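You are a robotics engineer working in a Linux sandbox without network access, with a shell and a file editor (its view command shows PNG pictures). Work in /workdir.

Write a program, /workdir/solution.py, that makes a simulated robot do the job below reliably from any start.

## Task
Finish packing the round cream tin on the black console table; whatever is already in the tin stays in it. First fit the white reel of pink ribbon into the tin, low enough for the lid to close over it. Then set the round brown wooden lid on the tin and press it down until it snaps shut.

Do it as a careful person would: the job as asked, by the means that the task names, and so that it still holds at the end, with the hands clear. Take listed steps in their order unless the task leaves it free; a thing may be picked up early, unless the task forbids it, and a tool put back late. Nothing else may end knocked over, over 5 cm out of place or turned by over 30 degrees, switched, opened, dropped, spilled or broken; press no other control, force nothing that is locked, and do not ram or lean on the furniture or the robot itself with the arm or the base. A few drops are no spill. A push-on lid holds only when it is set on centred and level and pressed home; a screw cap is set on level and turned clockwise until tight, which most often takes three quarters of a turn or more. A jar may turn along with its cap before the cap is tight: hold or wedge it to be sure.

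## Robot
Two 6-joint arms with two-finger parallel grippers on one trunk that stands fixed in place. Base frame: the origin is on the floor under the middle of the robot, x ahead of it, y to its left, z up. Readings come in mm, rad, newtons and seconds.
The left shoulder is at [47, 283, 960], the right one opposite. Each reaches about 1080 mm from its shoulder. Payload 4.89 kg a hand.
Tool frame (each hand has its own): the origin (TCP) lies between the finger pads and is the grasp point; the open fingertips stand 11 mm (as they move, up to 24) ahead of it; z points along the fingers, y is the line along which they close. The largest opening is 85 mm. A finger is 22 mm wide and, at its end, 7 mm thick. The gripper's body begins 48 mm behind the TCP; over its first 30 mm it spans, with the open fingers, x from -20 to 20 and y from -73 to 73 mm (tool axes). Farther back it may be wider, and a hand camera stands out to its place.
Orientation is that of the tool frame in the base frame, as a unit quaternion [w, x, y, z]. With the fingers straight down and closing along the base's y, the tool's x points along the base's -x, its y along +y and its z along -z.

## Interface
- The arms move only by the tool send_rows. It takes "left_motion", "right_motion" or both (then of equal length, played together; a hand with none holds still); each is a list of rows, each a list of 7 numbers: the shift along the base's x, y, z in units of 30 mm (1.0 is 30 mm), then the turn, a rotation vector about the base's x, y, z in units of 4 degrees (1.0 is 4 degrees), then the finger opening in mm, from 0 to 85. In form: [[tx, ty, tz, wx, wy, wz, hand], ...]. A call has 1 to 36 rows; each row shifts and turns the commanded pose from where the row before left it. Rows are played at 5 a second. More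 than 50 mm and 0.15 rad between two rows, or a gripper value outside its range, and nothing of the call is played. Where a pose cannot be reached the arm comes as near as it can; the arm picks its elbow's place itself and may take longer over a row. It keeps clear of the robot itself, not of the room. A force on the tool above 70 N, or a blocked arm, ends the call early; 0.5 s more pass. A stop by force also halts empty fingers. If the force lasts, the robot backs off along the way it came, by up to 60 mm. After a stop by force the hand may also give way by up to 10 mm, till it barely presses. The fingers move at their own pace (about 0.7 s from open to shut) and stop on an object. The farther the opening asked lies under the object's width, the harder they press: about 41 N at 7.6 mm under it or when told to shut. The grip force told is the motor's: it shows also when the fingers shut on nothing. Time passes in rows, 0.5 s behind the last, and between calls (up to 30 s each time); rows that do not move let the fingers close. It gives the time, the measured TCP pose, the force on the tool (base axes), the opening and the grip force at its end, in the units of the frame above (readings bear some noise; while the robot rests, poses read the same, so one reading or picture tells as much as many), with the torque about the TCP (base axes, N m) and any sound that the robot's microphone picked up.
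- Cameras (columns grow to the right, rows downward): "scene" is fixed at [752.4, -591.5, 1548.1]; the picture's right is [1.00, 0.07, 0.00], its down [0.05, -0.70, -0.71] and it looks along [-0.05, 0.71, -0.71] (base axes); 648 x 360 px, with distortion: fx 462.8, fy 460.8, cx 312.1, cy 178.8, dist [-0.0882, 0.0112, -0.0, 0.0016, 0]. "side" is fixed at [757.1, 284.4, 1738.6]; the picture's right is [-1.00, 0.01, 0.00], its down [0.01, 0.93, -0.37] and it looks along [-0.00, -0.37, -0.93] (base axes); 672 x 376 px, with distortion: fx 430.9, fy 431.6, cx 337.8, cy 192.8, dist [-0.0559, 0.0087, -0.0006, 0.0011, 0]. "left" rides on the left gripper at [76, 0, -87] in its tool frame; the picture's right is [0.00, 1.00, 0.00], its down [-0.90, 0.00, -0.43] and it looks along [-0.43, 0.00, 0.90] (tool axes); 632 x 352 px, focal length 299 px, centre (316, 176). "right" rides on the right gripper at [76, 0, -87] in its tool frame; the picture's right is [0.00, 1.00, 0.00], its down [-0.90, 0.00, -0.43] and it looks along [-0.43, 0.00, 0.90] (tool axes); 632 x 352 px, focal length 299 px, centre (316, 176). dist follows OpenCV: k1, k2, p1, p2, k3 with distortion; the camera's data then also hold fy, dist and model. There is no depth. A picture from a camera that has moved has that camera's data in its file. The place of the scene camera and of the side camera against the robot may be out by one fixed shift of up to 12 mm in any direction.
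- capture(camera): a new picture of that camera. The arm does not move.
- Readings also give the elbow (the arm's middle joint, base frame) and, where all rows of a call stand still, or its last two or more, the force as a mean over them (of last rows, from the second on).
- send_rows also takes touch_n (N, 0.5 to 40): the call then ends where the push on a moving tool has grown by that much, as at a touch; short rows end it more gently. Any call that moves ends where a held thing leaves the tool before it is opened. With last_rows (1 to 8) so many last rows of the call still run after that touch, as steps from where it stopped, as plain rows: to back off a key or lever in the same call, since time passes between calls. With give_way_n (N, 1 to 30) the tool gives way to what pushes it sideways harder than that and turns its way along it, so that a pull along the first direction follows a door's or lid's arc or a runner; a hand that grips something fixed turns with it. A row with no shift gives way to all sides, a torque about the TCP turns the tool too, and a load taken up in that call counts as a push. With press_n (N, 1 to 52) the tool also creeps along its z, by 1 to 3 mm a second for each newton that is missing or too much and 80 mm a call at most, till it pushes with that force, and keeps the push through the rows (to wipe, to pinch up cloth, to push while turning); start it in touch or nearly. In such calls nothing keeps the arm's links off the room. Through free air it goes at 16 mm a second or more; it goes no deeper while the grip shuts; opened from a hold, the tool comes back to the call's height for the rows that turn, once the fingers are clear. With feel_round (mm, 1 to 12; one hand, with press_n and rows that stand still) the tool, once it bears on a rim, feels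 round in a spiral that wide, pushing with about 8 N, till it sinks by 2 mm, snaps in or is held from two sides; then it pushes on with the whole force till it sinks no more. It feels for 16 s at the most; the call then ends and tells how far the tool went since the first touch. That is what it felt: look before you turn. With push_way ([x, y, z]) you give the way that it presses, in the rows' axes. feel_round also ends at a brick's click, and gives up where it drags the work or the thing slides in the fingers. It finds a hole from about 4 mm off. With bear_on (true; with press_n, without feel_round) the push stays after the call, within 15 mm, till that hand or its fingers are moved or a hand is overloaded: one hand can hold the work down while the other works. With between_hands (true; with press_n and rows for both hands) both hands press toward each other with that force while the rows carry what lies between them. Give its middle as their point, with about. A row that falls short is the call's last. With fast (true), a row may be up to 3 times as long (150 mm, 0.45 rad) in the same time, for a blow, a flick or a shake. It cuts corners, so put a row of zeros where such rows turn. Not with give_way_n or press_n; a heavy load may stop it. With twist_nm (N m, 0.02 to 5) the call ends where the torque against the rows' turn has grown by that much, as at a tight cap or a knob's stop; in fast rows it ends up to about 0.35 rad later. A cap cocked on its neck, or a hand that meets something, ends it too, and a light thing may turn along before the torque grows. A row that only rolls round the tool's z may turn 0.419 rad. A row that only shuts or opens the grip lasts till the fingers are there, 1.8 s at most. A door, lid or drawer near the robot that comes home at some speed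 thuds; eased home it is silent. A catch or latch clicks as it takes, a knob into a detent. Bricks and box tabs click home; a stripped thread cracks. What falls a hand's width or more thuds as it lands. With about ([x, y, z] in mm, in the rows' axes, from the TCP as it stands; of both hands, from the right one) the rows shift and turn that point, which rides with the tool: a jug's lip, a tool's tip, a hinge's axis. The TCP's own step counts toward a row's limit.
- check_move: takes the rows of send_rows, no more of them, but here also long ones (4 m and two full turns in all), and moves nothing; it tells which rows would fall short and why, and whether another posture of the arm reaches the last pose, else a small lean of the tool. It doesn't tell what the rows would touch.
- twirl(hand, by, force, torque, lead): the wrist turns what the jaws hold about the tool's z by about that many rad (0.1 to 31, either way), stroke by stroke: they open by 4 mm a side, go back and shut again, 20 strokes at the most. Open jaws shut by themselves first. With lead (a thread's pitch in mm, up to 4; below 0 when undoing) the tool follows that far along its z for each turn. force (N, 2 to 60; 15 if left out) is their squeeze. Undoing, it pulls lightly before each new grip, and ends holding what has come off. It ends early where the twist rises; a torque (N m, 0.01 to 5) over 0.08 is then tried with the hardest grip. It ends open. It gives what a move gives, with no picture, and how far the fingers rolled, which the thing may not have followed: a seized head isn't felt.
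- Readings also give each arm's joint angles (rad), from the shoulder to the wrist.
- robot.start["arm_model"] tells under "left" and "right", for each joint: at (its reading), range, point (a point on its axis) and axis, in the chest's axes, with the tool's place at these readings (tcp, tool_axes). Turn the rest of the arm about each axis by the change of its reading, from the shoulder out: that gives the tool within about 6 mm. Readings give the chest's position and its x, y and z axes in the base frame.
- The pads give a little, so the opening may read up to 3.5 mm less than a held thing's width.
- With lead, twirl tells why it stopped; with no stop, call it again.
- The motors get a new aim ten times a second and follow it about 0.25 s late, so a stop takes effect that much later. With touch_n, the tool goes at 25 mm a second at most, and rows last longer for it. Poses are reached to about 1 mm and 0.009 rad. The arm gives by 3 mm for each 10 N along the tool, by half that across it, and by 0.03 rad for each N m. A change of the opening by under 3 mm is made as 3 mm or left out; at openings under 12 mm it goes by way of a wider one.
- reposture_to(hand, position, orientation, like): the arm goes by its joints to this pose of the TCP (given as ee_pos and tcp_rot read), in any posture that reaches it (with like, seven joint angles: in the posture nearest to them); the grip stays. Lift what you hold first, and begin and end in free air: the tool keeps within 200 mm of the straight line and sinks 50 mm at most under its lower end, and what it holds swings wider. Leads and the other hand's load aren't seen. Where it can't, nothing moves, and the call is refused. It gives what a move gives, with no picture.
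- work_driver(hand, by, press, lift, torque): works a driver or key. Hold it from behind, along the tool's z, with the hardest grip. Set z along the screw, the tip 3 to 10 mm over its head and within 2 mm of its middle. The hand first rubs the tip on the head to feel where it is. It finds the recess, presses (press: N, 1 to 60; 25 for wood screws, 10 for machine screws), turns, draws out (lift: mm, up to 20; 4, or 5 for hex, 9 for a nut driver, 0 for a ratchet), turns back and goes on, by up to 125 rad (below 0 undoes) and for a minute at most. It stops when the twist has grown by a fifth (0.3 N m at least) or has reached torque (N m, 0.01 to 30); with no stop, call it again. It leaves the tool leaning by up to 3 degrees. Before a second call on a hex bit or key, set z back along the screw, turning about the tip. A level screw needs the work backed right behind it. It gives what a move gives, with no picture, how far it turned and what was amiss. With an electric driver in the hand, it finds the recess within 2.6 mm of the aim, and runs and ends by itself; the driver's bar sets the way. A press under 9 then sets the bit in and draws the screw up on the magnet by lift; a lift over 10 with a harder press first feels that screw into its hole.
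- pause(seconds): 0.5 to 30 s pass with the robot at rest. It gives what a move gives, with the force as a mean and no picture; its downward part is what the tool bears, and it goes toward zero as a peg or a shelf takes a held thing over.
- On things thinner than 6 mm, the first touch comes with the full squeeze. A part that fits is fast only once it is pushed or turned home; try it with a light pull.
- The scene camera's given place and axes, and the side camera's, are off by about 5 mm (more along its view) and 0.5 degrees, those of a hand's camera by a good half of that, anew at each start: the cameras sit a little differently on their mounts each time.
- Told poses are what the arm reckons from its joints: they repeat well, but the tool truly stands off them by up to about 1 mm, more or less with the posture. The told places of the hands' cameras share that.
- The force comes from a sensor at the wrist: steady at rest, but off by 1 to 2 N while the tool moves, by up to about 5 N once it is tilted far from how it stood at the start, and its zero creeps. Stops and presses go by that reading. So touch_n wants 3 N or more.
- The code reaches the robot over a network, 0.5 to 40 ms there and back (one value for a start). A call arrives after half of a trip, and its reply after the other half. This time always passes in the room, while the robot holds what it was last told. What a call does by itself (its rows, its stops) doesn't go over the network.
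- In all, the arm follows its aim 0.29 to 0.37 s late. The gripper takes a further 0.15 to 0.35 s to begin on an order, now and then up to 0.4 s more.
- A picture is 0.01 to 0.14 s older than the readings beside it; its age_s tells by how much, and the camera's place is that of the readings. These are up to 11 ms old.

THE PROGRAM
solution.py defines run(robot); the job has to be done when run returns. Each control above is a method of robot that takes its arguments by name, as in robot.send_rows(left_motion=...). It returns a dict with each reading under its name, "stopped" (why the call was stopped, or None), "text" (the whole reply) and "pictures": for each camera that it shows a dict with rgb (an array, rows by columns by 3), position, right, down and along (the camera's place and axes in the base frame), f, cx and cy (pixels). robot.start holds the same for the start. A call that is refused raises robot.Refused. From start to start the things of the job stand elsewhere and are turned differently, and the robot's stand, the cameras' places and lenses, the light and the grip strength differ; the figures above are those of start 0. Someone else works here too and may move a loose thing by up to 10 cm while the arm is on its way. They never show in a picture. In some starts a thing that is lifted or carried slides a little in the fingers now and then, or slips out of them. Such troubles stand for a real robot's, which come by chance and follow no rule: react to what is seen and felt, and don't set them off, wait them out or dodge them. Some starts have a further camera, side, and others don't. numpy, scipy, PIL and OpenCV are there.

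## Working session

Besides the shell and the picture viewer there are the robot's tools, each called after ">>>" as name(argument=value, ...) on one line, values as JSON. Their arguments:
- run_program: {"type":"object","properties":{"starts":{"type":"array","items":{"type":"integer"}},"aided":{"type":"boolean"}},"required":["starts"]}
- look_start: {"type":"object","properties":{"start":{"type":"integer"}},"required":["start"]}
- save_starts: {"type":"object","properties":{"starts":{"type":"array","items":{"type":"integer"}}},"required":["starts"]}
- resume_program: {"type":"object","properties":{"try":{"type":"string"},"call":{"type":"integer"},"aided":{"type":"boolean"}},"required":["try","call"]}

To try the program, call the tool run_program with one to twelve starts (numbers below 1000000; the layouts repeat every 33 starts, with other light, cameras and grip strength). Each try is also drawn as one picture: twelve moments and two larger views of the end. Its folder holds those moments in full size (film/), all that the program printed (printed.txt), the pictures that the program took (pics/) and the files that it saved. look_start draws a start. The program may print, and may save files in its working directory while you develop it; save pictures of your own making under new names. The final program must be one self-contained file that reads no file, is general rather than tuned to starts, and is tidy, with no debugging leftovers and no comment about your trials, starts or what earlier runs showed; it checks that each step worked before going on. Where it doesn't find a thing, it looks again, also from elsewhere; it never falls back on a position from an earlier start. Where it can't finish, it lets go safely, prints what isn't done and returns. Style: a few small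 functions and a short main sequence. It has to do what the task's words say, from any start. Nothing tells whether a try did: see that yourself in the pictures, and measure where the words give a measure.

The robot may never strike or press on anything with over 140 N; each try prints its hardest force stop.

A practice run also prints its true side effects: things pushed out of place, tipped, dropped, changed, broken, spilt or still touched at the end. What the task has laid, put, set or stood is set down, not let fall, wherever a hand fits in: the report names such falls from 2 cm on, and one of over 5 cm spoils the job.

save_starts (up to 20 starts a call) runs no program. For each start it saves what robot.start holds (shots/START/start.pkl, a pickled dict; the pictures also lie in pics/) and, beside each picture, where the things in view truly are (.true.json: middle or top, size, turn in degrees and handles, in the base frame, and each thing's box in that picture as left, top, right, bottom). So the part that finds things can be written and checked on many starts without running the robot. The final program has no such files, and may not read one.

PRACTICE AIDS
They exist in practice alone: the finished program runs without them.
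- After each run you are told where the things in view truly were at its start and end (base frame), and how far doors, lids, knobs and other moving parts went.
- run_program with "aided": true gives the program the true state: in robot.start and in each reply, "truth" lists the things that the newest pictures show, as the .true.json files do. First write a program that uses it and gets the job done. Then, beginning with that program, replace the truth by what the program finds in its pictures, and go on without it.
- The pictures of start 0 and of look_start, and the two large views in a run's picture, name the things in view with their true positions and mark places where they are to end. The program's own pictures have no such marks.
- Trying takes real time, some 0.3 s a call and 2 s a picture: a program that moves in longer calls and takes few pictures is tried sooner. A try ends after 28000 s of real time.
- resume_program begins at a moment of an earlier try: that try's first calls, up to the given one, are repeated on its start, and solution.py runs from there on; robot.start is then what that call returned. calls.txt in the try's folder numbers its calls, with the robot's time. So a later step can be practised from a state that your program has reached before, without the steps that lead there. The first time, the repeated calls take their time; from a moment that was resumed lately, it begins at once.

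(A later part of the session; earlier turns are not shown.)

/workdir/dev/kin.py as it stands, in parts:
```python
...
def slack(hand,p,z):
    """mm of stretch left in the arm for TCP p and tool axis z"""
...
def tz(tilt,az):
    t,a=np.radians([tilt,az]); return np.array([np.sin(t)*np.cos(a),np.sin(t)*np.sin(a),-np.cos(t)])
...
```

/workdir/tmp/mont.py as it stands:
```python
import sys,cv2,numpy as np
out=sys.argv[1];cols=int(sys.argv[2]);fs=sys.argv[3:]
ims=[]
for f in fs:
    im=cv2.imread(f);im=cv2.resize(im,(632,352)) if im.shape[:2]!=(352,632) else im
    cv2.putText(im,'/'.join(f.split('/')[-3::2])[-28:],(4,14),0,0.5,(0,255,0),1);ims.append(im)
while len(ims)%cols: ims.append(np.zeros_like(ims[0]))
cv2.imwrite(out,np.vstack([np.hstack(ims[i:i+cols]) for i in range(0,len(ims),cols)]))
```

```bash
cd /workdir && cat > tmp/reach.py <<'E'
import sys,json,numpy as np
sys.path.insert(0,'dev')
from kin import *
L=json.load(open('tmp/layouts.json'))
def pair(c,zc,g,t,psi=62):
    out={}
    for h,s in(('left',-1),('right',1)):
        az=g+s*psi; a=np.radians(az); u=np.array([np.cos(a),np.sin(a),0]); tr=np.radians(t)
        back=39.5+11*np.sin(tr)+11*np.cos(tr)
        p=np.array([*c,zc])-u*back
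        out[h]=slack(h,p,tz(t,az))
    return out
def best(c,zc,t,psi=62):
    r=[(min(pair(c,zc,g,t,psi).values()),g) for g in range(-60,61,5)]
    return max(r)
for k in range(33):
    l=L[str(k)]
    print(k,l['tin'],[ '%d:%4d@%3d'%(t,*best(l['tin'],850,t)) for t in (35,40,50,60,70,80)])
for lid in sorted({tuple(l['lid']) for l in L.values()}):
    print(lid,[ '%d:%4d@%3d'%(t,*best(lid,763,t)) for t in (30,35,40,45,55)])
E
python3 tmp/reach.py; cat runs/007_start3/printed.txt | head -150
```

```text
0 [969.0, -11.0] ['35:  59@  0', '40:  70@  0', '50:  85@  0', '60:  89@  0', '70:  78@  0', '80:  51@  0']
1 [961.0, 9.0] ['35:  68@  0', '40:  78@  0', '50:  93@  0', '60:  97@  0', '70:  87@  0', '80:  59@  0']
2 [1054.0, 69.0] ['35: -27@-10', '40: -19@-10', '50:  -5@ -5', '60:  -1@ -5', '70:  -6@-10', '80: -33@ -5']
3 [847.0, 47.0] ['35: 171@-10', '40: 182@ -5', '50: 198@ -5', '60: 203@ -5', '70: 195@-10', '80: 168@ -5']
4 [1018.0, 166.0] ['35: -23@-20', '40: -11@-20', '50:   1@-15', '60:   7@-15', '70:   6@-20', '80:  -9@-20']
5 [1064.0, 126.0] ['35: -49@-15', '40: -38@-15', '50: -27@-15', '60: -21@-15', '70: -22@-15', '80: -40@-20']
6 [956.0, -13.0] ['35:  71@  0', '40:  82@  0', '50:  97@  0', '60: 101@  0', '70:  90@  0', '80:  63@  0']
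7 [1015.0, -30.0] ['35:  15@  5', '40:  25@  5', '50:  38@  5', '60:  43@  5', '70:  34@  5', '80:   3@  5']
8 [970.0, 53.0] ['35:  53@ -5', '40:  64@ -5', '50:  80@ -5', '60:  84@ -5', '70:  74@ -5', '80:  51@ -5']
9 [965.0, 85.0] ['35:  52@-10', '40:  64@-10', '50:  80@-10', '60:  85@-10', '70:  77@-10', '80:  56@-15']
10 [1013.0, -75.0] ['35:  12@ 10', '40:  22@ 10', '50:  35@ 10', '60:  41@ 10', '70:  36@ 10', '80:   7@ 10']
11 [978.0, 71.0] ['35:  46@-10', '40:  56@-10', '50:  69@-10', '60:  75@-10', '70:  70@-10', '80:  41@-10']
12 [965.0, 50.0] ['35:  59@ -5', '40:  70@ -5', '50:  86@ -5', '60:  90@ -5', '70:  80@ -5', '80:  56@ -5']
13 [923.0, 53.0] ['35:  98@-10', '40: 108@ -5', '50: 124@ -5', '60: 129@ -5', '70: 121@-10', '80:  95@ -5']
14 [971.0, 95.0] ['35:  44@-15', '40:  54@-10', '50:  70@-10', '60:  75@-10', '70:  70@-15', '80:  54@-15']
15 [1013.0, 38.0] ['35:  18@ -5', '40:  28@ -5', '50:  42@ -5', '60:  47@ -5', '70:  38@ -5', '80:   7@ -5']
16 [1070.0, -113.0] ['35: -51@ 15', '40: -44@ 10', '50: -28@ 10', '60: -23@ 10', '70: -27@ 15', '80: -42@ 15']
17 [856.0, 68.0] ['35: 159@-10', '40: 171@-10', '50: 188@-10', '60: 193@-10', '70: 184@-10', '80: 162@-10']
18 [860.0, 65.0] ['35: 157@-10', '40: 169@-10', '50: 186@-10', '60: 191@-10', '70: 182@-10', '80: 158@-10']
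19 [1007.0, 30.0] ['35:  23@ -5', '40:  32@ -5', '50:  46@ -5', '60:  51@ -5', '70:  42@ -5', '80:  11@ -5']
20 [951.0, 109.0] ['35:  59@-15', '40:  72@-15', '50:  85@-15', '60:  92@-15', '70:  87@-15', '80:  73@-20']
21 [1014.0, -2.0] ['35:  19@  0', '40:  29@  0', '50:  44@  0', '60:  48@  0', '70:  37@  0', '80:  10@  0']
22 [948.0, 50.0] ['35:  75@ -5', '40:  86@ -5', '50: 102@ -5', '60: 106@ -5', '70:  96@ -5', '80:  72@ -5']
23 [982.0, 79.0] ['35:  39@-10', '40:  51@-10', '50:  67@-10', '60:  72@-10', '70:  63@-10', '80:  40@-10']
24 [991.0, -64.0] ['35:  33@ 10', '40:  42@ 10', '50:  56@  5', '60:  61@ 10', '70:  55@ 10', '80:  27@  5']
25 [1020.0, -76.0] ['35:   5@ 10', '40:  15@ 10', '50:  28@ 10', '60:  34@ 10', '70:  29@ 10', '80:   0@ 10']
26 [880.0, -17.0] ['35: 143@  5', '40: 153@  0', '50: 169@  0', '60: 173@  0', '70: 163@  5', '80: 134@  0']
27 [936.0, 40.0] ['35:  90@ -5', '40: 101@ -5', '50: 117@ -5', '60: 121@ -5', '70: 111@ -5', '80:  84@ -5']
28 [1079.0, 177.0] ['35: -82@-20', '40: -70@-20', '50: -57@-15', '60: -52@-15', '70: -54@-20', '80: -68@-20']
29 [960.0, 104.0] ['35:  54@-15', '40:  64@-15', '50:  77@-10', '60:  82@-15', '70:  81@-15', '80:  63@-20']
30 [977.0, -57.0] ['35:  46@ 10', '40:  56@  5', '50:  72@  5', '60:  76@  5', '70:  68@ 10', '80:  43@  5']
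31 [928.0, -83.0] ['35:  87@ 10', '40:  99@ 10', '50: 115@ 10', '60: 120@ 10', '70: 112@ 10', '80:  94@ 15']
32 [1020.0, 73.0] ['35:   6@-10', '40:  15@-10', '50:  27@-10', '60:  33@-10', '70:  28@-10', '80:   0@-10']
(880, -220) ['30:  48@ 25', '35:  61@ 20', '40:  71@ 20', '45:  79@ 20', '55:  85@ 20']
(880, -170) ['30:  79@ 25', '35:  91@ 25', '40: 101@ 25', '45: 109@ 25', '55: 115@ 25']
(880, -120) ['30: 107@ 25', '35: 119@ 20', '40: 129@ 20', '45: 135@ 20', '55: 139@ 15']
(930, -220) ['30:   8@ 25', '35:  21@ 25', '40:  31@ 25', '45:  38@ 25', '55:  46@ 25']
(930, -170) ['30:  37@ 25', '35:  50@ 25', '40:  60@ 25', '45:  68@ 25', '55:  73@ 20']
(930, -120) ['30:  63@ 20', '35:  75@ 20', '40:  82@ 15', '45:  89@ 15', '55:  95@ 15']
(980, -170) ['30:  -4@ 30', '35:   7@ 25', '40:  16@ 25', '45:  24@ 20', '55:  31@ 20']
(980, -120) ['30:  19@ 20', '35:  27@ 15', '40:  37@ 15', '45:  45@ 15', '55:  51@ 15']
[start] t=78.5
     left [822.7, 92.3, 857.1] [ 0.276 -0.498 -0.822] F [-1.3, 21.5, 1.2] T [0.21, -0.14, 0.19] w 86.6 0.4
     right [822.4, 0.6, 857.3] [ 0.27   0.501 -0.822] F [-0.1, -21.0, -0.3] T [0.03, -0.05, -0.2] w 86.6 0.4
     | taken
        T: [('reel', [848.0, 48.0, 788.0], 0, 72.0), (' tin', [847.0, 47.0, 790.0], 0, -65.0), (' lid', [848.0, 47.0, 851.0], 0, 0.0), ('reel', [847.0, 47.0, 762.0], 0, -65.0)]
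[plain] t=80.4
     left [822.7, 32.8, 867.0] [ 0.275 -0.496 -0.823] F [-1.0, 21.1, 0.7] T [0.1, -0.08, 0.14] w 86.6 0.5
     right [822.4, -59.1, 867.2] [ 0.271  0.501 -0.822] F [-0.7, -19.5, -1.2] T [0.03, -0.2, -0.3] w 86.6 1.3
        T: [('reel', [848.0, 48.0, 788.0], 0, 72.0), (' tin', [847.0, 47.0, 790.0], 0, -65.0), (' lid', [848.0, -13.0, 861.0], 0, 0.0), ('reel', [847.0, 47.0, 762.0], 0, -65.0)]
[plain] t=82.1
     left [822.5, 92.4, 857.3] [ 0.278 -0.498 -0.821] F [-0.9, 20.5, 1.4] T [0.31, -0.15, 0.28] w 86.6 0.5
     right [822.3, 0.8, 857.3] [ 0.268  0.5   -0.823] F [-1.4, -20.4, -1.0] T [0.02, -0.17, -0.3] w 86.6 0.4
        T: [('reel', [848.0, 48.0, 788.0], 0, 72.0), (' tin', [847.0, 47.0, 790.0], 0, -65.0), (' lid', [847.0, 47.0, 851.0], 0, 0.0), ('reel', [847.0, 47.0, 762.0], 0, -65.0)]
[off [1.5, 0]] t=83.7
     left [823.6, 92.6, 857.3] [ 0.277 -0.496 -0.823] F [-0.8, 19.5, 1.2] T [0.27, -0.15, 0.25] w 86.6 0.4
     right [823.7, 1.2, 857.3] [ 0.269  0.502 -0.822] F [-1.5, -19.1, -1.1] T [0.06, -0.19, -0.31] w 86.6 1.2
        T: [('reel', [848.0, 48.0, 788.0], 0, 72.0), (' tin', [847.0, 47.0, 790.0], 0, -65.0), (' lid', [849.0, 47.0, 851.0], 0, 0.0), ('reel', [847.0, 47.0, 762.0], 0, -65.0)]
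[down] t=85.8
     left [824.2, 92.6, 843.3] [ 0.276 -0.498 -0.822] F [-1.5, 20.3, 1.6] T [0.17, -0.02, 0.16] w 86.6 0.7
     right [823.5, 1.0, 843.7] [ 0.273  0.5   -0.822] F [-0.2, -19.2, -1.6] T [0.01, -0.22, -0.34] w 86.6 0.6
        T: [('reel', [848.0, 48.0, 788.0], 0, 72.0), (' tin', [847.0, 47.0, 790.0], 0, -65.0), (' lid', [849.0, 47.0, 838.0], 0, 0.0), ('reel', [847.0, 47.0, 762.0], 0, -65.0)]
[up] t=87.1
     left [824.2, 92.3, 856.1] [ 0.276 -0.498 -0.822] F [-2.3, 20.4, 0.7] T [0.16, -0.17, 0.22] w 86.6 0.4
     right [824.0, 0.7, 856.1] [ 0.273  0.5   -0.822] F [-0.3, -19.6, -1.4] T [0.09, -0.24, -0.35] w 86.6 1.1
        T: [('reel', [848.0, 48.0, 788.0], 0, 72.0), (' tin', [847.0, 47.0, 790.0], 0, -65.0), (' lid', [849.0, 47.0, 850.0], 0, 0.0), ('reel', [847.0, 47.0, 762.0], 0, -65.0)]
[off [3, 0]] t=88.7
     left [825.1, 92.3, 857.2] [ 0.277 -0.497 -0.822] F [-1.2, 21.4, 0.0] T [0.11, -0.19, 0.25] w 86.6 0.5
     right [824.8, 1.0, 857.3] [ 0.27   0.501 -0.822] F [-1.2, -20.6, -1.5] T [0.08, -0.2, -0.28] w 86.6 0.3
        T: [('reel', [848.0, 48.0, 788.0], 0, 72.0), (' tin', [847.0, 47.0, 790.0], 0, -65.0), (' lid', [850.0, 47.0, 851.0], 0, 0.0), ('reel', [847.0, 47.0, 762.0], 0, -65.0)]
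[down] t=90.1
     left [824.8, 93.3, 853.1] [ 0.276 -0.499 -0.822] F [-1.8, 2.9, 2.2] T [0.09, -0.08, 0.04] w 86.2 0.3
     right [824.5, 0.5, 853.3] [ 0.273  0.5   -0.822] F [-1.2, -1.4, -1.5] T [0.01, -0.2, -0.13] w 86.2 0.5
     | stopped in row 4 (left hand): the force on the tool changed by as much as was asked; the commanded pose now lies on the row's line, as far along as the tool got
        T: [('reel', [848.0, 48.0, 788.0], 0, 72.0), (' tin', [847.0, 47.0, 790.0], 0, -65.0), (' lid', [850.0, 47.0, 847.0], 0, 0.0), ('reel', [847.0, 47.0, 762.0], 0, -65.0)]
[up] t=91.4
     left [825.2, 93.3, 856.6] [ 0.277 -0.498 -0.822] F [-1.3, 2.9, 1.5] T [0.17, -0.15, 0.09] w 85.4 0.5
     right [824.8, 0.5, 856.9] [ 0.273  0.5   -0.822] F [-1.4, -2.1, -1.9] T [0.01, -0.23, -0.12] w 86.2 0.3
        T: [('reel', [848.0, 48.0, 788.0], 0, 72.0), (' tin', [847.0, 47.0, 790.0], 0, -65.0), (' lid', [850.0, 47.0, 851.0], 0, 0.0), ('reel', [847.0, 47.0, 762.0], 0, -65.0)]
[off [0, 3]] t=93.0
     left [822.0, 96.4, 857.2] [ 0.278 -0.498 -0.821] F [-1.0, 2.2, 1.1] T [0.2, -0.16, 0.05] w 85.4 0.4
     right [821.8, 3.4, 856.9] [ 0.273  0.5   -0.822] F [-0.5, -1.7, -1.7] T [0.08, -0.14, -0.07] w 85.4 0.5
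        T: [('reel', [848.0, 48.0, 788.0], 0, 72.0), (' tin', [847.0, 47.0, 790.0], 0, -65.0), (' lid', [847.0, 50.0, 851.0], 0, 0.0), ('reel', [847.0, 47.0, 762.0], 0, -65.0)]
[down] t=95.1
     left [822.3, 96.4, 842.8] [ 0.277 -0.497 -0.822] F [0.2, 3.7, 1.7] T [0.12, -0.07, 0.08] w 85.4 0.4
     right [822.1, 3.2, 843.1] [ 0.271  0.501 -0.822] F [-2.0, -3.0, -1.4] T [0.1, -0.21, -0.07] w 85.4 0.5
        T: [('reel', [848.0, 48.0, 788.0], 0, 72.0), (' tin', [847.0, 47.0, 790.0], 0, -65.0), (' lid', [848.0, 50.0, 837.0], 0, 0.0), ('reel', [847.0, 47.0, 762.0], 0, -65.0)]
[up] t=96.4
     left [821.9, 96.0, 856.7] [ 0.279 -0.498 -0.821] F [-0.1, 2.6, 1.6] T [0.18, -0.07, 0.09] w 85.4 0.2
     right [821.6, 3.0, 856.8] [ 0.271  0.501 -0.822] F [-1.4, -1.8, -1.4] T [0.03, -0.16, -0.08] w 85.4 0.5
        T: [('reel', [848.0, 48.0, 788.0], 0, 72.0), (' tin', [847.0, 47.0, 790.0], 0, -65.0), (' lid', [847.0, 50.0, 851.0], 0, 0.0), ('reel', [847.0, 48.0, 762.0], 0, -65.0)]
[off [0, 4.5]] t=98.0
     left [822.2, 97.4, 857.5] [ 0.277 -0.497 -0.822] F [-0.6, 3.2, 1.3] T [0.09, -0.04, 0.01] w 85.4 0.3
     right [821.6, 4.6, 857.5] [ 0.273  0.5   -0.822] F [-0.4, -1.6, -1.8] T [0.03, -0.13, -0.1] w 85.4 0.2
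        T: [('reel', [848.0, 48.0, 788.0], 0, 72.0), (' tin', [847.0, 47.0, 790.0], 0, -65.0), (' lid', [848.0, 52.0, 852.0], 0, 0.0), ('reel', [847.0, 48.0, 762.0], 0, -65.0)]
[down] t=99.9
     left [822.0, 97.9, 848.9] [ 0.277 -0.499 -0.821] F [-0.6, 1.4, 1.2] T [0.1, -0.15, 0.1] w 85.0 0.5
     right [822.0, 4.2, 850.0] [ 0.271  0.501 -0.822] F [-1.4, 0.3, -2.1] T [-0.03, -0.19, -0.11] w 85.4 1.0
     | stopped in row 6 (right hand): the force on the tool changed by as much as was asked; the commanded pose now lies on the row's line, as far along as the tool got
        T: [('reel', [848.0, 48.0, 788.0], 0, 72.0), (' tin', [847.0, 47.0, 790.0], 0, -65.0), (' lid', [848.0, 51.0, 846.0], 3, 0.0), ('reel', [847.0, 47.0, 762.0], 0, -65.0)]
[up] t=101.1
     left [822.1, 97.9, 854.7] [ 0.279 -0.498 -0.821] F [0.1, 2.5, 1.1] T [0.16, -0.14, 0.16] w 85.4 0.2
     right [822.2, 4.6, 855.3] [ 0.273  0.5   -0.822] F [-1.7, -2.0, -2.1] T [0.04, -0.17, -0.08] w 85.4 0.5
        T: [('reel', [848.0, 48.0, 788.0], 0, 72.0), (' tin', [847.0, 47.0, 790.0], 0, -65.0), (' lid', [848.0, 52.0, 852.0], 3, 0.0), ('reel', [847.0, 47.0, 762.0], 0, -65.0)]
[off [-6, 0]] t=102.8
     left [814.9, 92.6, 853.2] [ 0.277 -0.497 -0.822] F [-0.6, 3.7, 1.6] T [0.15, -0.07, 0.13] w 85.4 0.2
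     right [814.7, -0.6, 854.6] [ 0.273  0.499 -0.822] F [-0.7, -2.4, -1.8] T [0.02, -0.14, -0.15] w 85.4 0.5
        T: [('reel', [848.0, 48.0, 788.0], 0, 72.0), (' tin', [847.0, 47.0, 790.0], 0, -65.0), (' lid', [841.0, 46.0, 851.0], 3, 0.0), ('reel', [847.0, 47.0, 762.0], 0, -65.0)]
[down] t=104.8
     left [814.6, 92.6, 840.7] [ 0.281 -0.497 -0.821] F [-0.1, 3.0, 3.4] T [0.22, -0.19, 0.17] w 85.4 0.5
     right [814.8, -0.7, 840.7] [ 0.274  0.498 -0.823] F [-2.1, -2.3, -0.5] T [-0.09, -0.22, -0.06] w 85.4 0.5
        T: [('reel', [848.0, 48.0, 788.0], 0, 72.0), (' tin', [847.0, 47.0, 790.0], 0, -65.0), (' lid', [840.0, 46.0, 843.0], 6, 0.0), ('reel', [847.0, 47.0, 762.0], 0, -65.0)]
[up] t=106.1
     left [814.7, 92.6, 847.6] [ 0.279 -0.496 -0.822] F [0.5, 3.7, 1.8] T [0.15, -0.04, 0.12] w 85.4 0.0
     right [814.7, -0.6, 847.8] [ 0.268  0.499 -0.824] F [-1.7, -2.9, -2.6] T [0.05, -0.18, -0.09] w 85.4 0.8
        T: [('reel', [848.0, 48.0, 788.0], 0, 72.0), (' tin', [847.0, 47.0, 790.0], 0, -65.0), (' lid', [840.0, 46.0, 850.0], 6, 0.0), ('reel', [847.0, 47.0, 762.0], 0, -65.0)]
[centre] t=107.8
     left [821.9, 93.5, 847.6] [ 0.277 -0.497 -0.822] F [-0.1, 3.4, 1.4] T [0.13, -0.1, 0.17] w 85.4 0.3
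     right [821.4, 0.4, 849.1] [ 0.271  0.501 -0.822] F [-1.7, -2.6, -2.0] T [0.01, -0.17, -0.09] w 85.4 0.7
        T: [('reel', [848.0, 48.0, 788.0], 0, 72.0), (' tin', [847.0, 47.0, 790.0], 0, -65.0), (' lid', [847.0, 47.0, 851.0], 6, 0.0), ('reel', [847.0, 47.0, 762.0], 0, -65.0)]
[down] t=111.6
     left [821.8, 93.9, 821.6] [ 0.281 -0.497 -0.821] F [-0.5, 1.8, 1.7] T [0.07, -0.05, 0.03] w 85.4 0.2
     right [821.6, 0.2, 822.6] [ 0.271  0.501 -0.822] F [-0.6, -0.7, -1.3] T [0.07, -0.13, -0.07] w 85.4 0.6
     | stopped in row 16 (left hand): the force on the tool changed by as much as was asked; the commanded pose now lies on the row's line, as far along as the tool got
        T: [('reel', [848.0, 48.0, 788.0], 0, 72.0), (' tin', [847.0, 48.0, 790.0], 0, -65.0), (' lid', [847.0, 47.0, 829.0], 0, 0.0), ('reel', [847.0, 47.0, 762.0], 0, -65.0)]
[still] t=112.8
     left [822.4, 93.3, 821.9] [ 0.281 -0.497 -0.821] F [-1.5, 3.6, 1.6] T [0.07, -0.14, 0.06] w 85.4 0.3
     right [822.0, 0.1, 822.7] [ 0.273  0.499 -0.822] F [-0.6, -2.4, -1.3] T [0.04, -0.15, -0.11] w 85.4 0.5
        T: [('reel', [849.0, 48.0, 788.0], 0, 72.0), (' tin', [848.0, 47.0, 790.0], 0, -65.0), (' lid', [848.0, 47.0, 829.0], 0, 0.0), ('reel', [847.0, 47.0, 762.0], 0, -65.0)]
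[release] t=114.5
     left [817.1, 107.3, 822.0] [ 0.28  -0.499 -0.82 ] F [-1.1, -0.7, 1.8] T [0.23, -0.13, 0.07] w 85.0 0.1
     right [816.9, -13.8, 822.3] [ 0.271  0.501 -0.822] F [-0.5, 1.5, -1.9] T [-0.02, -0.14, -0.08] w 85.0 0.0
        T: [('reel', [849.0, 48.0, 788.0], 0, 72.0), (' tin', [848.0, 47.0, 790.0], 0, -65.0), (' lid', [847.0, 48.0, 827.0], 0, 0.0), ('reel', [847.0, 47.0, 762.0], 0, -65.0)]
[up] t=116.0
     left [796.5, 137.8, 882.0] [ 0.28  -0.498 -0.82 ] F [-0.7, -0.1, 1.1] T [0.11, -0.12, 0.02] w 85.0 0.1
     right [797.0, -64.2, 882.4] [ 0.274  0.501 -0.821] F [-0.8, 0.9, -1.8] T [0.03, -0.16, -0.09] w 85.0 0.1
        T: [('reel', [849.0, 48.0, 788.0], 0, 72.0), (' tin', [848.0, 47.0, 790.0], 0, -65.0), (' lid', [847.0, 48.0, 827.0], 0, 0.0), ('reel', [847.0, 47.0, 762.0], 0, -65.0)]
[away] t=117.8
     right [696.9, -164.2, 912.5] [ 0.274  0.501 -0.821] F [-1.0, 0.9, -1.8] T [0.04, -0.2, -0.09] w 85.0 0.1
        T: [('reel', [849.0, 48.0, 788.0], 0, 72.0), (' tin', [848.0, 47.0, 790.0], 0, -65.0), (' lid', [847.0, 48.0, 827.0], 0, 0.0), ('reel', [847.0, 47.0, 762.0], 0, -65.0)]
[over] t=120.6
     left [848.7, 46.9, 878.8] [-0.002 -0.004 -1.   ] F [0.1, -0.4, 0.2] T [0.02, 0.01, 0.01] w 40.2 0.0
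        T: [('reel', [849.0, 48.0, 788.0], 0, 72.0), (' tin', [848.0, 47.0, 790.0], 0, -65.0), (' lid', [847.0, 48.0, 827.0], 0, 0.0), ('reel', [847.0, 47.0, 762.0], 0, -65.0)]
        T: [('reel', [849.0, 48.0, 788.0], 0, 72.0), (' tin', [848.0, 47.0, 790.0], 0, -65.0), (' lid', [847.0, 48.0, 827.0], 0, 0.0), ('reel', [847.0, 47.0, 762.0], 0, -65.0)]
[touch] t=122.8
     left [847.8, 47.6, 861.9] [ 0.    -0.004 -1.   ] F [-0.5, -0.9, 1.3] T [0.13, -0.09, 0.01] w 40.2 0.0
     | stopped in row 8 (left hand): the force on the tool changed by as much as was asked; the commanded pose now lies on the row's line, as far along as the tool got
        T: [('reel', [849.0, 48.0, 788.0], 0, 72.0), (' tin', [848.0, 47.0, 790.0], 0, -65.0), (' lid', [847.0, 48.0, 827.0], 0, 0.0), ('reel', [847.0, 47.0, 762.0], 0, -65.0)]
[press 5] t=124.7
     left [848.3, 47.4, 861.7] [ 0.    -0.002 -1.   ] F [-0.8, -0.6, 4.5] T [0.14, -0.11, -0.01] w 40.2 0.9
        T: [('reel', [849.0, 48.0, 788.0], 0, 72.0), (' tin', [848.0, 47.0, 790.0], 0, -65.0), (' lid', [848.0, 47.0, 827.0], 0, 0.0), ('reel', [847.0, 47.0, 762.0], 0, -65.0)]
[press 10] t=126.6
     left [848.5, 47.3, 861.5] [ 0.002 -0.004 -1.   ] F [-1.5, -0.2, 9.4] T [0.16, -0.05, -0.02] w 40.2 1.1
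        T: [('reel', [849.0, 47.0, 788.0], 0, 72.0), (' tin', [848.0, 47.0, 790.0], 0, -65.0), (' lid', [848.0, 47.0, 827.0], 0, 0.0), ('reel', [847.0, 47.0, 762.0], 0, -65.0)]
[press 15] t=128.4
     left [848.5, 47.0, 860.3] [ 0.004 -0.002 -1.   ] F [-2.6, 0.5, 14.6] T [0.17, -0.04, -0.02] w 41.0 2.3
     | heard: snap
        T: [('reel', [849.0, 47.0, 788.0], 0, 72.0), (' tin', [848.0, 47.0, 790.0], 0, -65.0), (' lid', [848.0, 47.0, 826.0], 0, 0.0), ('reel', [848.0, 47.0, 762.0], 0, -65.0)]
[press 20] t=130.9
     left [848.9, 47.3, 860.6] [ 0.004 -0.004 -1.   ] F [0.2, -0.6, 17.8] T [0.05, 0.0, 0.02] w 37.1 0.1
        T: [('reel', [849.0, 47.0, 788.0], 0, 72.0), (' tin', [848.0, 47.0, 790.0], 0, -65.0), (' lid', [848.0, 47.0, 826.0], 0, 0.0), ('reel', [848.0, 47.0, 762.0], 0, -65.0)]
[press 25] t=134.0
     left [849.4, 46.8, 857.7] [ 0.014 -0.008 -1.   ] F [1.6, 0.1, 21.1] T [-0.08, -0.05, 0.0] w 45.2 0.1
        T: [('reel', [849.0, 47.0, 788.0], 0, 72.0), (' tin', [848.0, 47.0, 790.0], 0, -65.0), (' lid', [848.0, 47.0, 826.0], 0, 0.0), ('reel', [848.0, 47.0, 762.0], 0, -65.0)]
[press 30] t=136.2
     left [849.6, 47.0, 835.8] [ 0.004 -0.006 -1.   ] F [0.0, -1.0, 9.9] T [0.05, -0.04, 0.0] w 77.6 3.8
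        T: [('reel', [849.0, 47.0, 788.0], 0, 72.0), (' tin', [848.0, 47.0, 790.0], 0, -65.0), (' lid', [848.0, 47.0, 826.0], 0, 0.0), ('reel', [848.0, 47.0, 762.0], 0, -65.0)]
[press 40] t=138.1
     left [850.0, 47.4, 820.7] [ 0.012 -0.01  -1.   ] F [-3.1, 3.0, 33.7] T [-0.14, -0.02, -0.01] w 88.1 0.1
        T: [('reel', [849.0, 47.0, 788.0], 0, 72.0), (' tin', [848.0, 47.0, 790.0], 0, -65.0), (' lid', [848.0, 47.0, 826.0], 0, 0.0), ('reel', [848.0, 47.0, 762.0], 0, -65.0)]
[press 50] t=139.9
     left [850.7, 47.1, 820.6] [ 0.018 -0.012 -1.   ] F [-7.0, 4.9, 49.8] T [-0.12, 0.05, 0.0] w 88.1 0.1
        T: [('reel', [849.0, 47.0, 788.0], 0, 72.0), (' tin', [848.0, 47.0, 790.0], 0, -65.0), (' lid', [848.0, 47.0, 826.0], 0, 0.0), ('reel', [848.0, 47.0, 762.0], 0, -65.0)]
[up] t=141.8
     left [848.4, 47.3, 849.0] [ 0.008 -0.01  -1.   ] F [-1.0, -0.9, 13.0] T [-0.04, 0.04, 0.01] w 69.8 8.5
     | stopped in row 4 (left hand): the held thing left the tool; the commanded pose is now the measured one
        T: [('reel', [849.0, 48.0, 788.0], 0, 72.0), (' tin', [848.0, 48.0, 790.0], 0, -65.0), (' lid', [848.0, 48.0, 826.0], 0, 0.0), ('reel', [848.0, 48.0, 762.0], 0, -65.0)]
        T: [('reel', [849.0, 48.0, 788.0], 0, 72.0), (' tin', [848.0, 48.0, 790.0], 0, -65.0), (' lid', [848.0, 48.0, 826.0], 0, 0.0), ('reel', [848.0, 47.0, 762.0], 0, -65.0)]
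        T: [('reel', [849.0, 48.0, 788.0], 0, 72.0), (' tin', [848.0, 48.0, 790.0], 0, -65.0), (' lid', [848.0, 48.0, 826.0], 0, 0.0), ('reel', [848.0, 48.0, 762.0], 0, -65.0)]
```

```bash
cd /workdir && python3 - <<'E'
import cv2,numpy as np
a=[cv2.imread(f) for f in ['runs/004_start3/pics/047_side.png','runs/004_start3/pics/052_scene.png','runs/006_start3/pics/086_scene.png','runs/003_start3/pics/028_side.png']]
a=[cv2.resize(x,(900,502),interpolation=cv2.INTER_CUBIC) for x in a]
a=[(255*(x/255.)**0.65).astype(np.uint8) for x in a]
cv2.imwrite('tmp/m.png',np.vstack([np.hstack(a[:2]),np.hstack(a[2:])]))
E
python3 tmp/mont.py tmp/m2.png 3 runs/004_start3/pics/040_left.png runs/004_start3/pics/042_right.png runs/004_start3/pics/045_left.png runs/006_start3/pics/072_left.png runs/006_start3/pics/073_right.png runs/006_start3/pics/084_left.png runs/008_start5/pics/002_left.png runs/008_start5/pics/003_right.png runs/004_start3/pics/022_left.png
```

```text
(no output)
```

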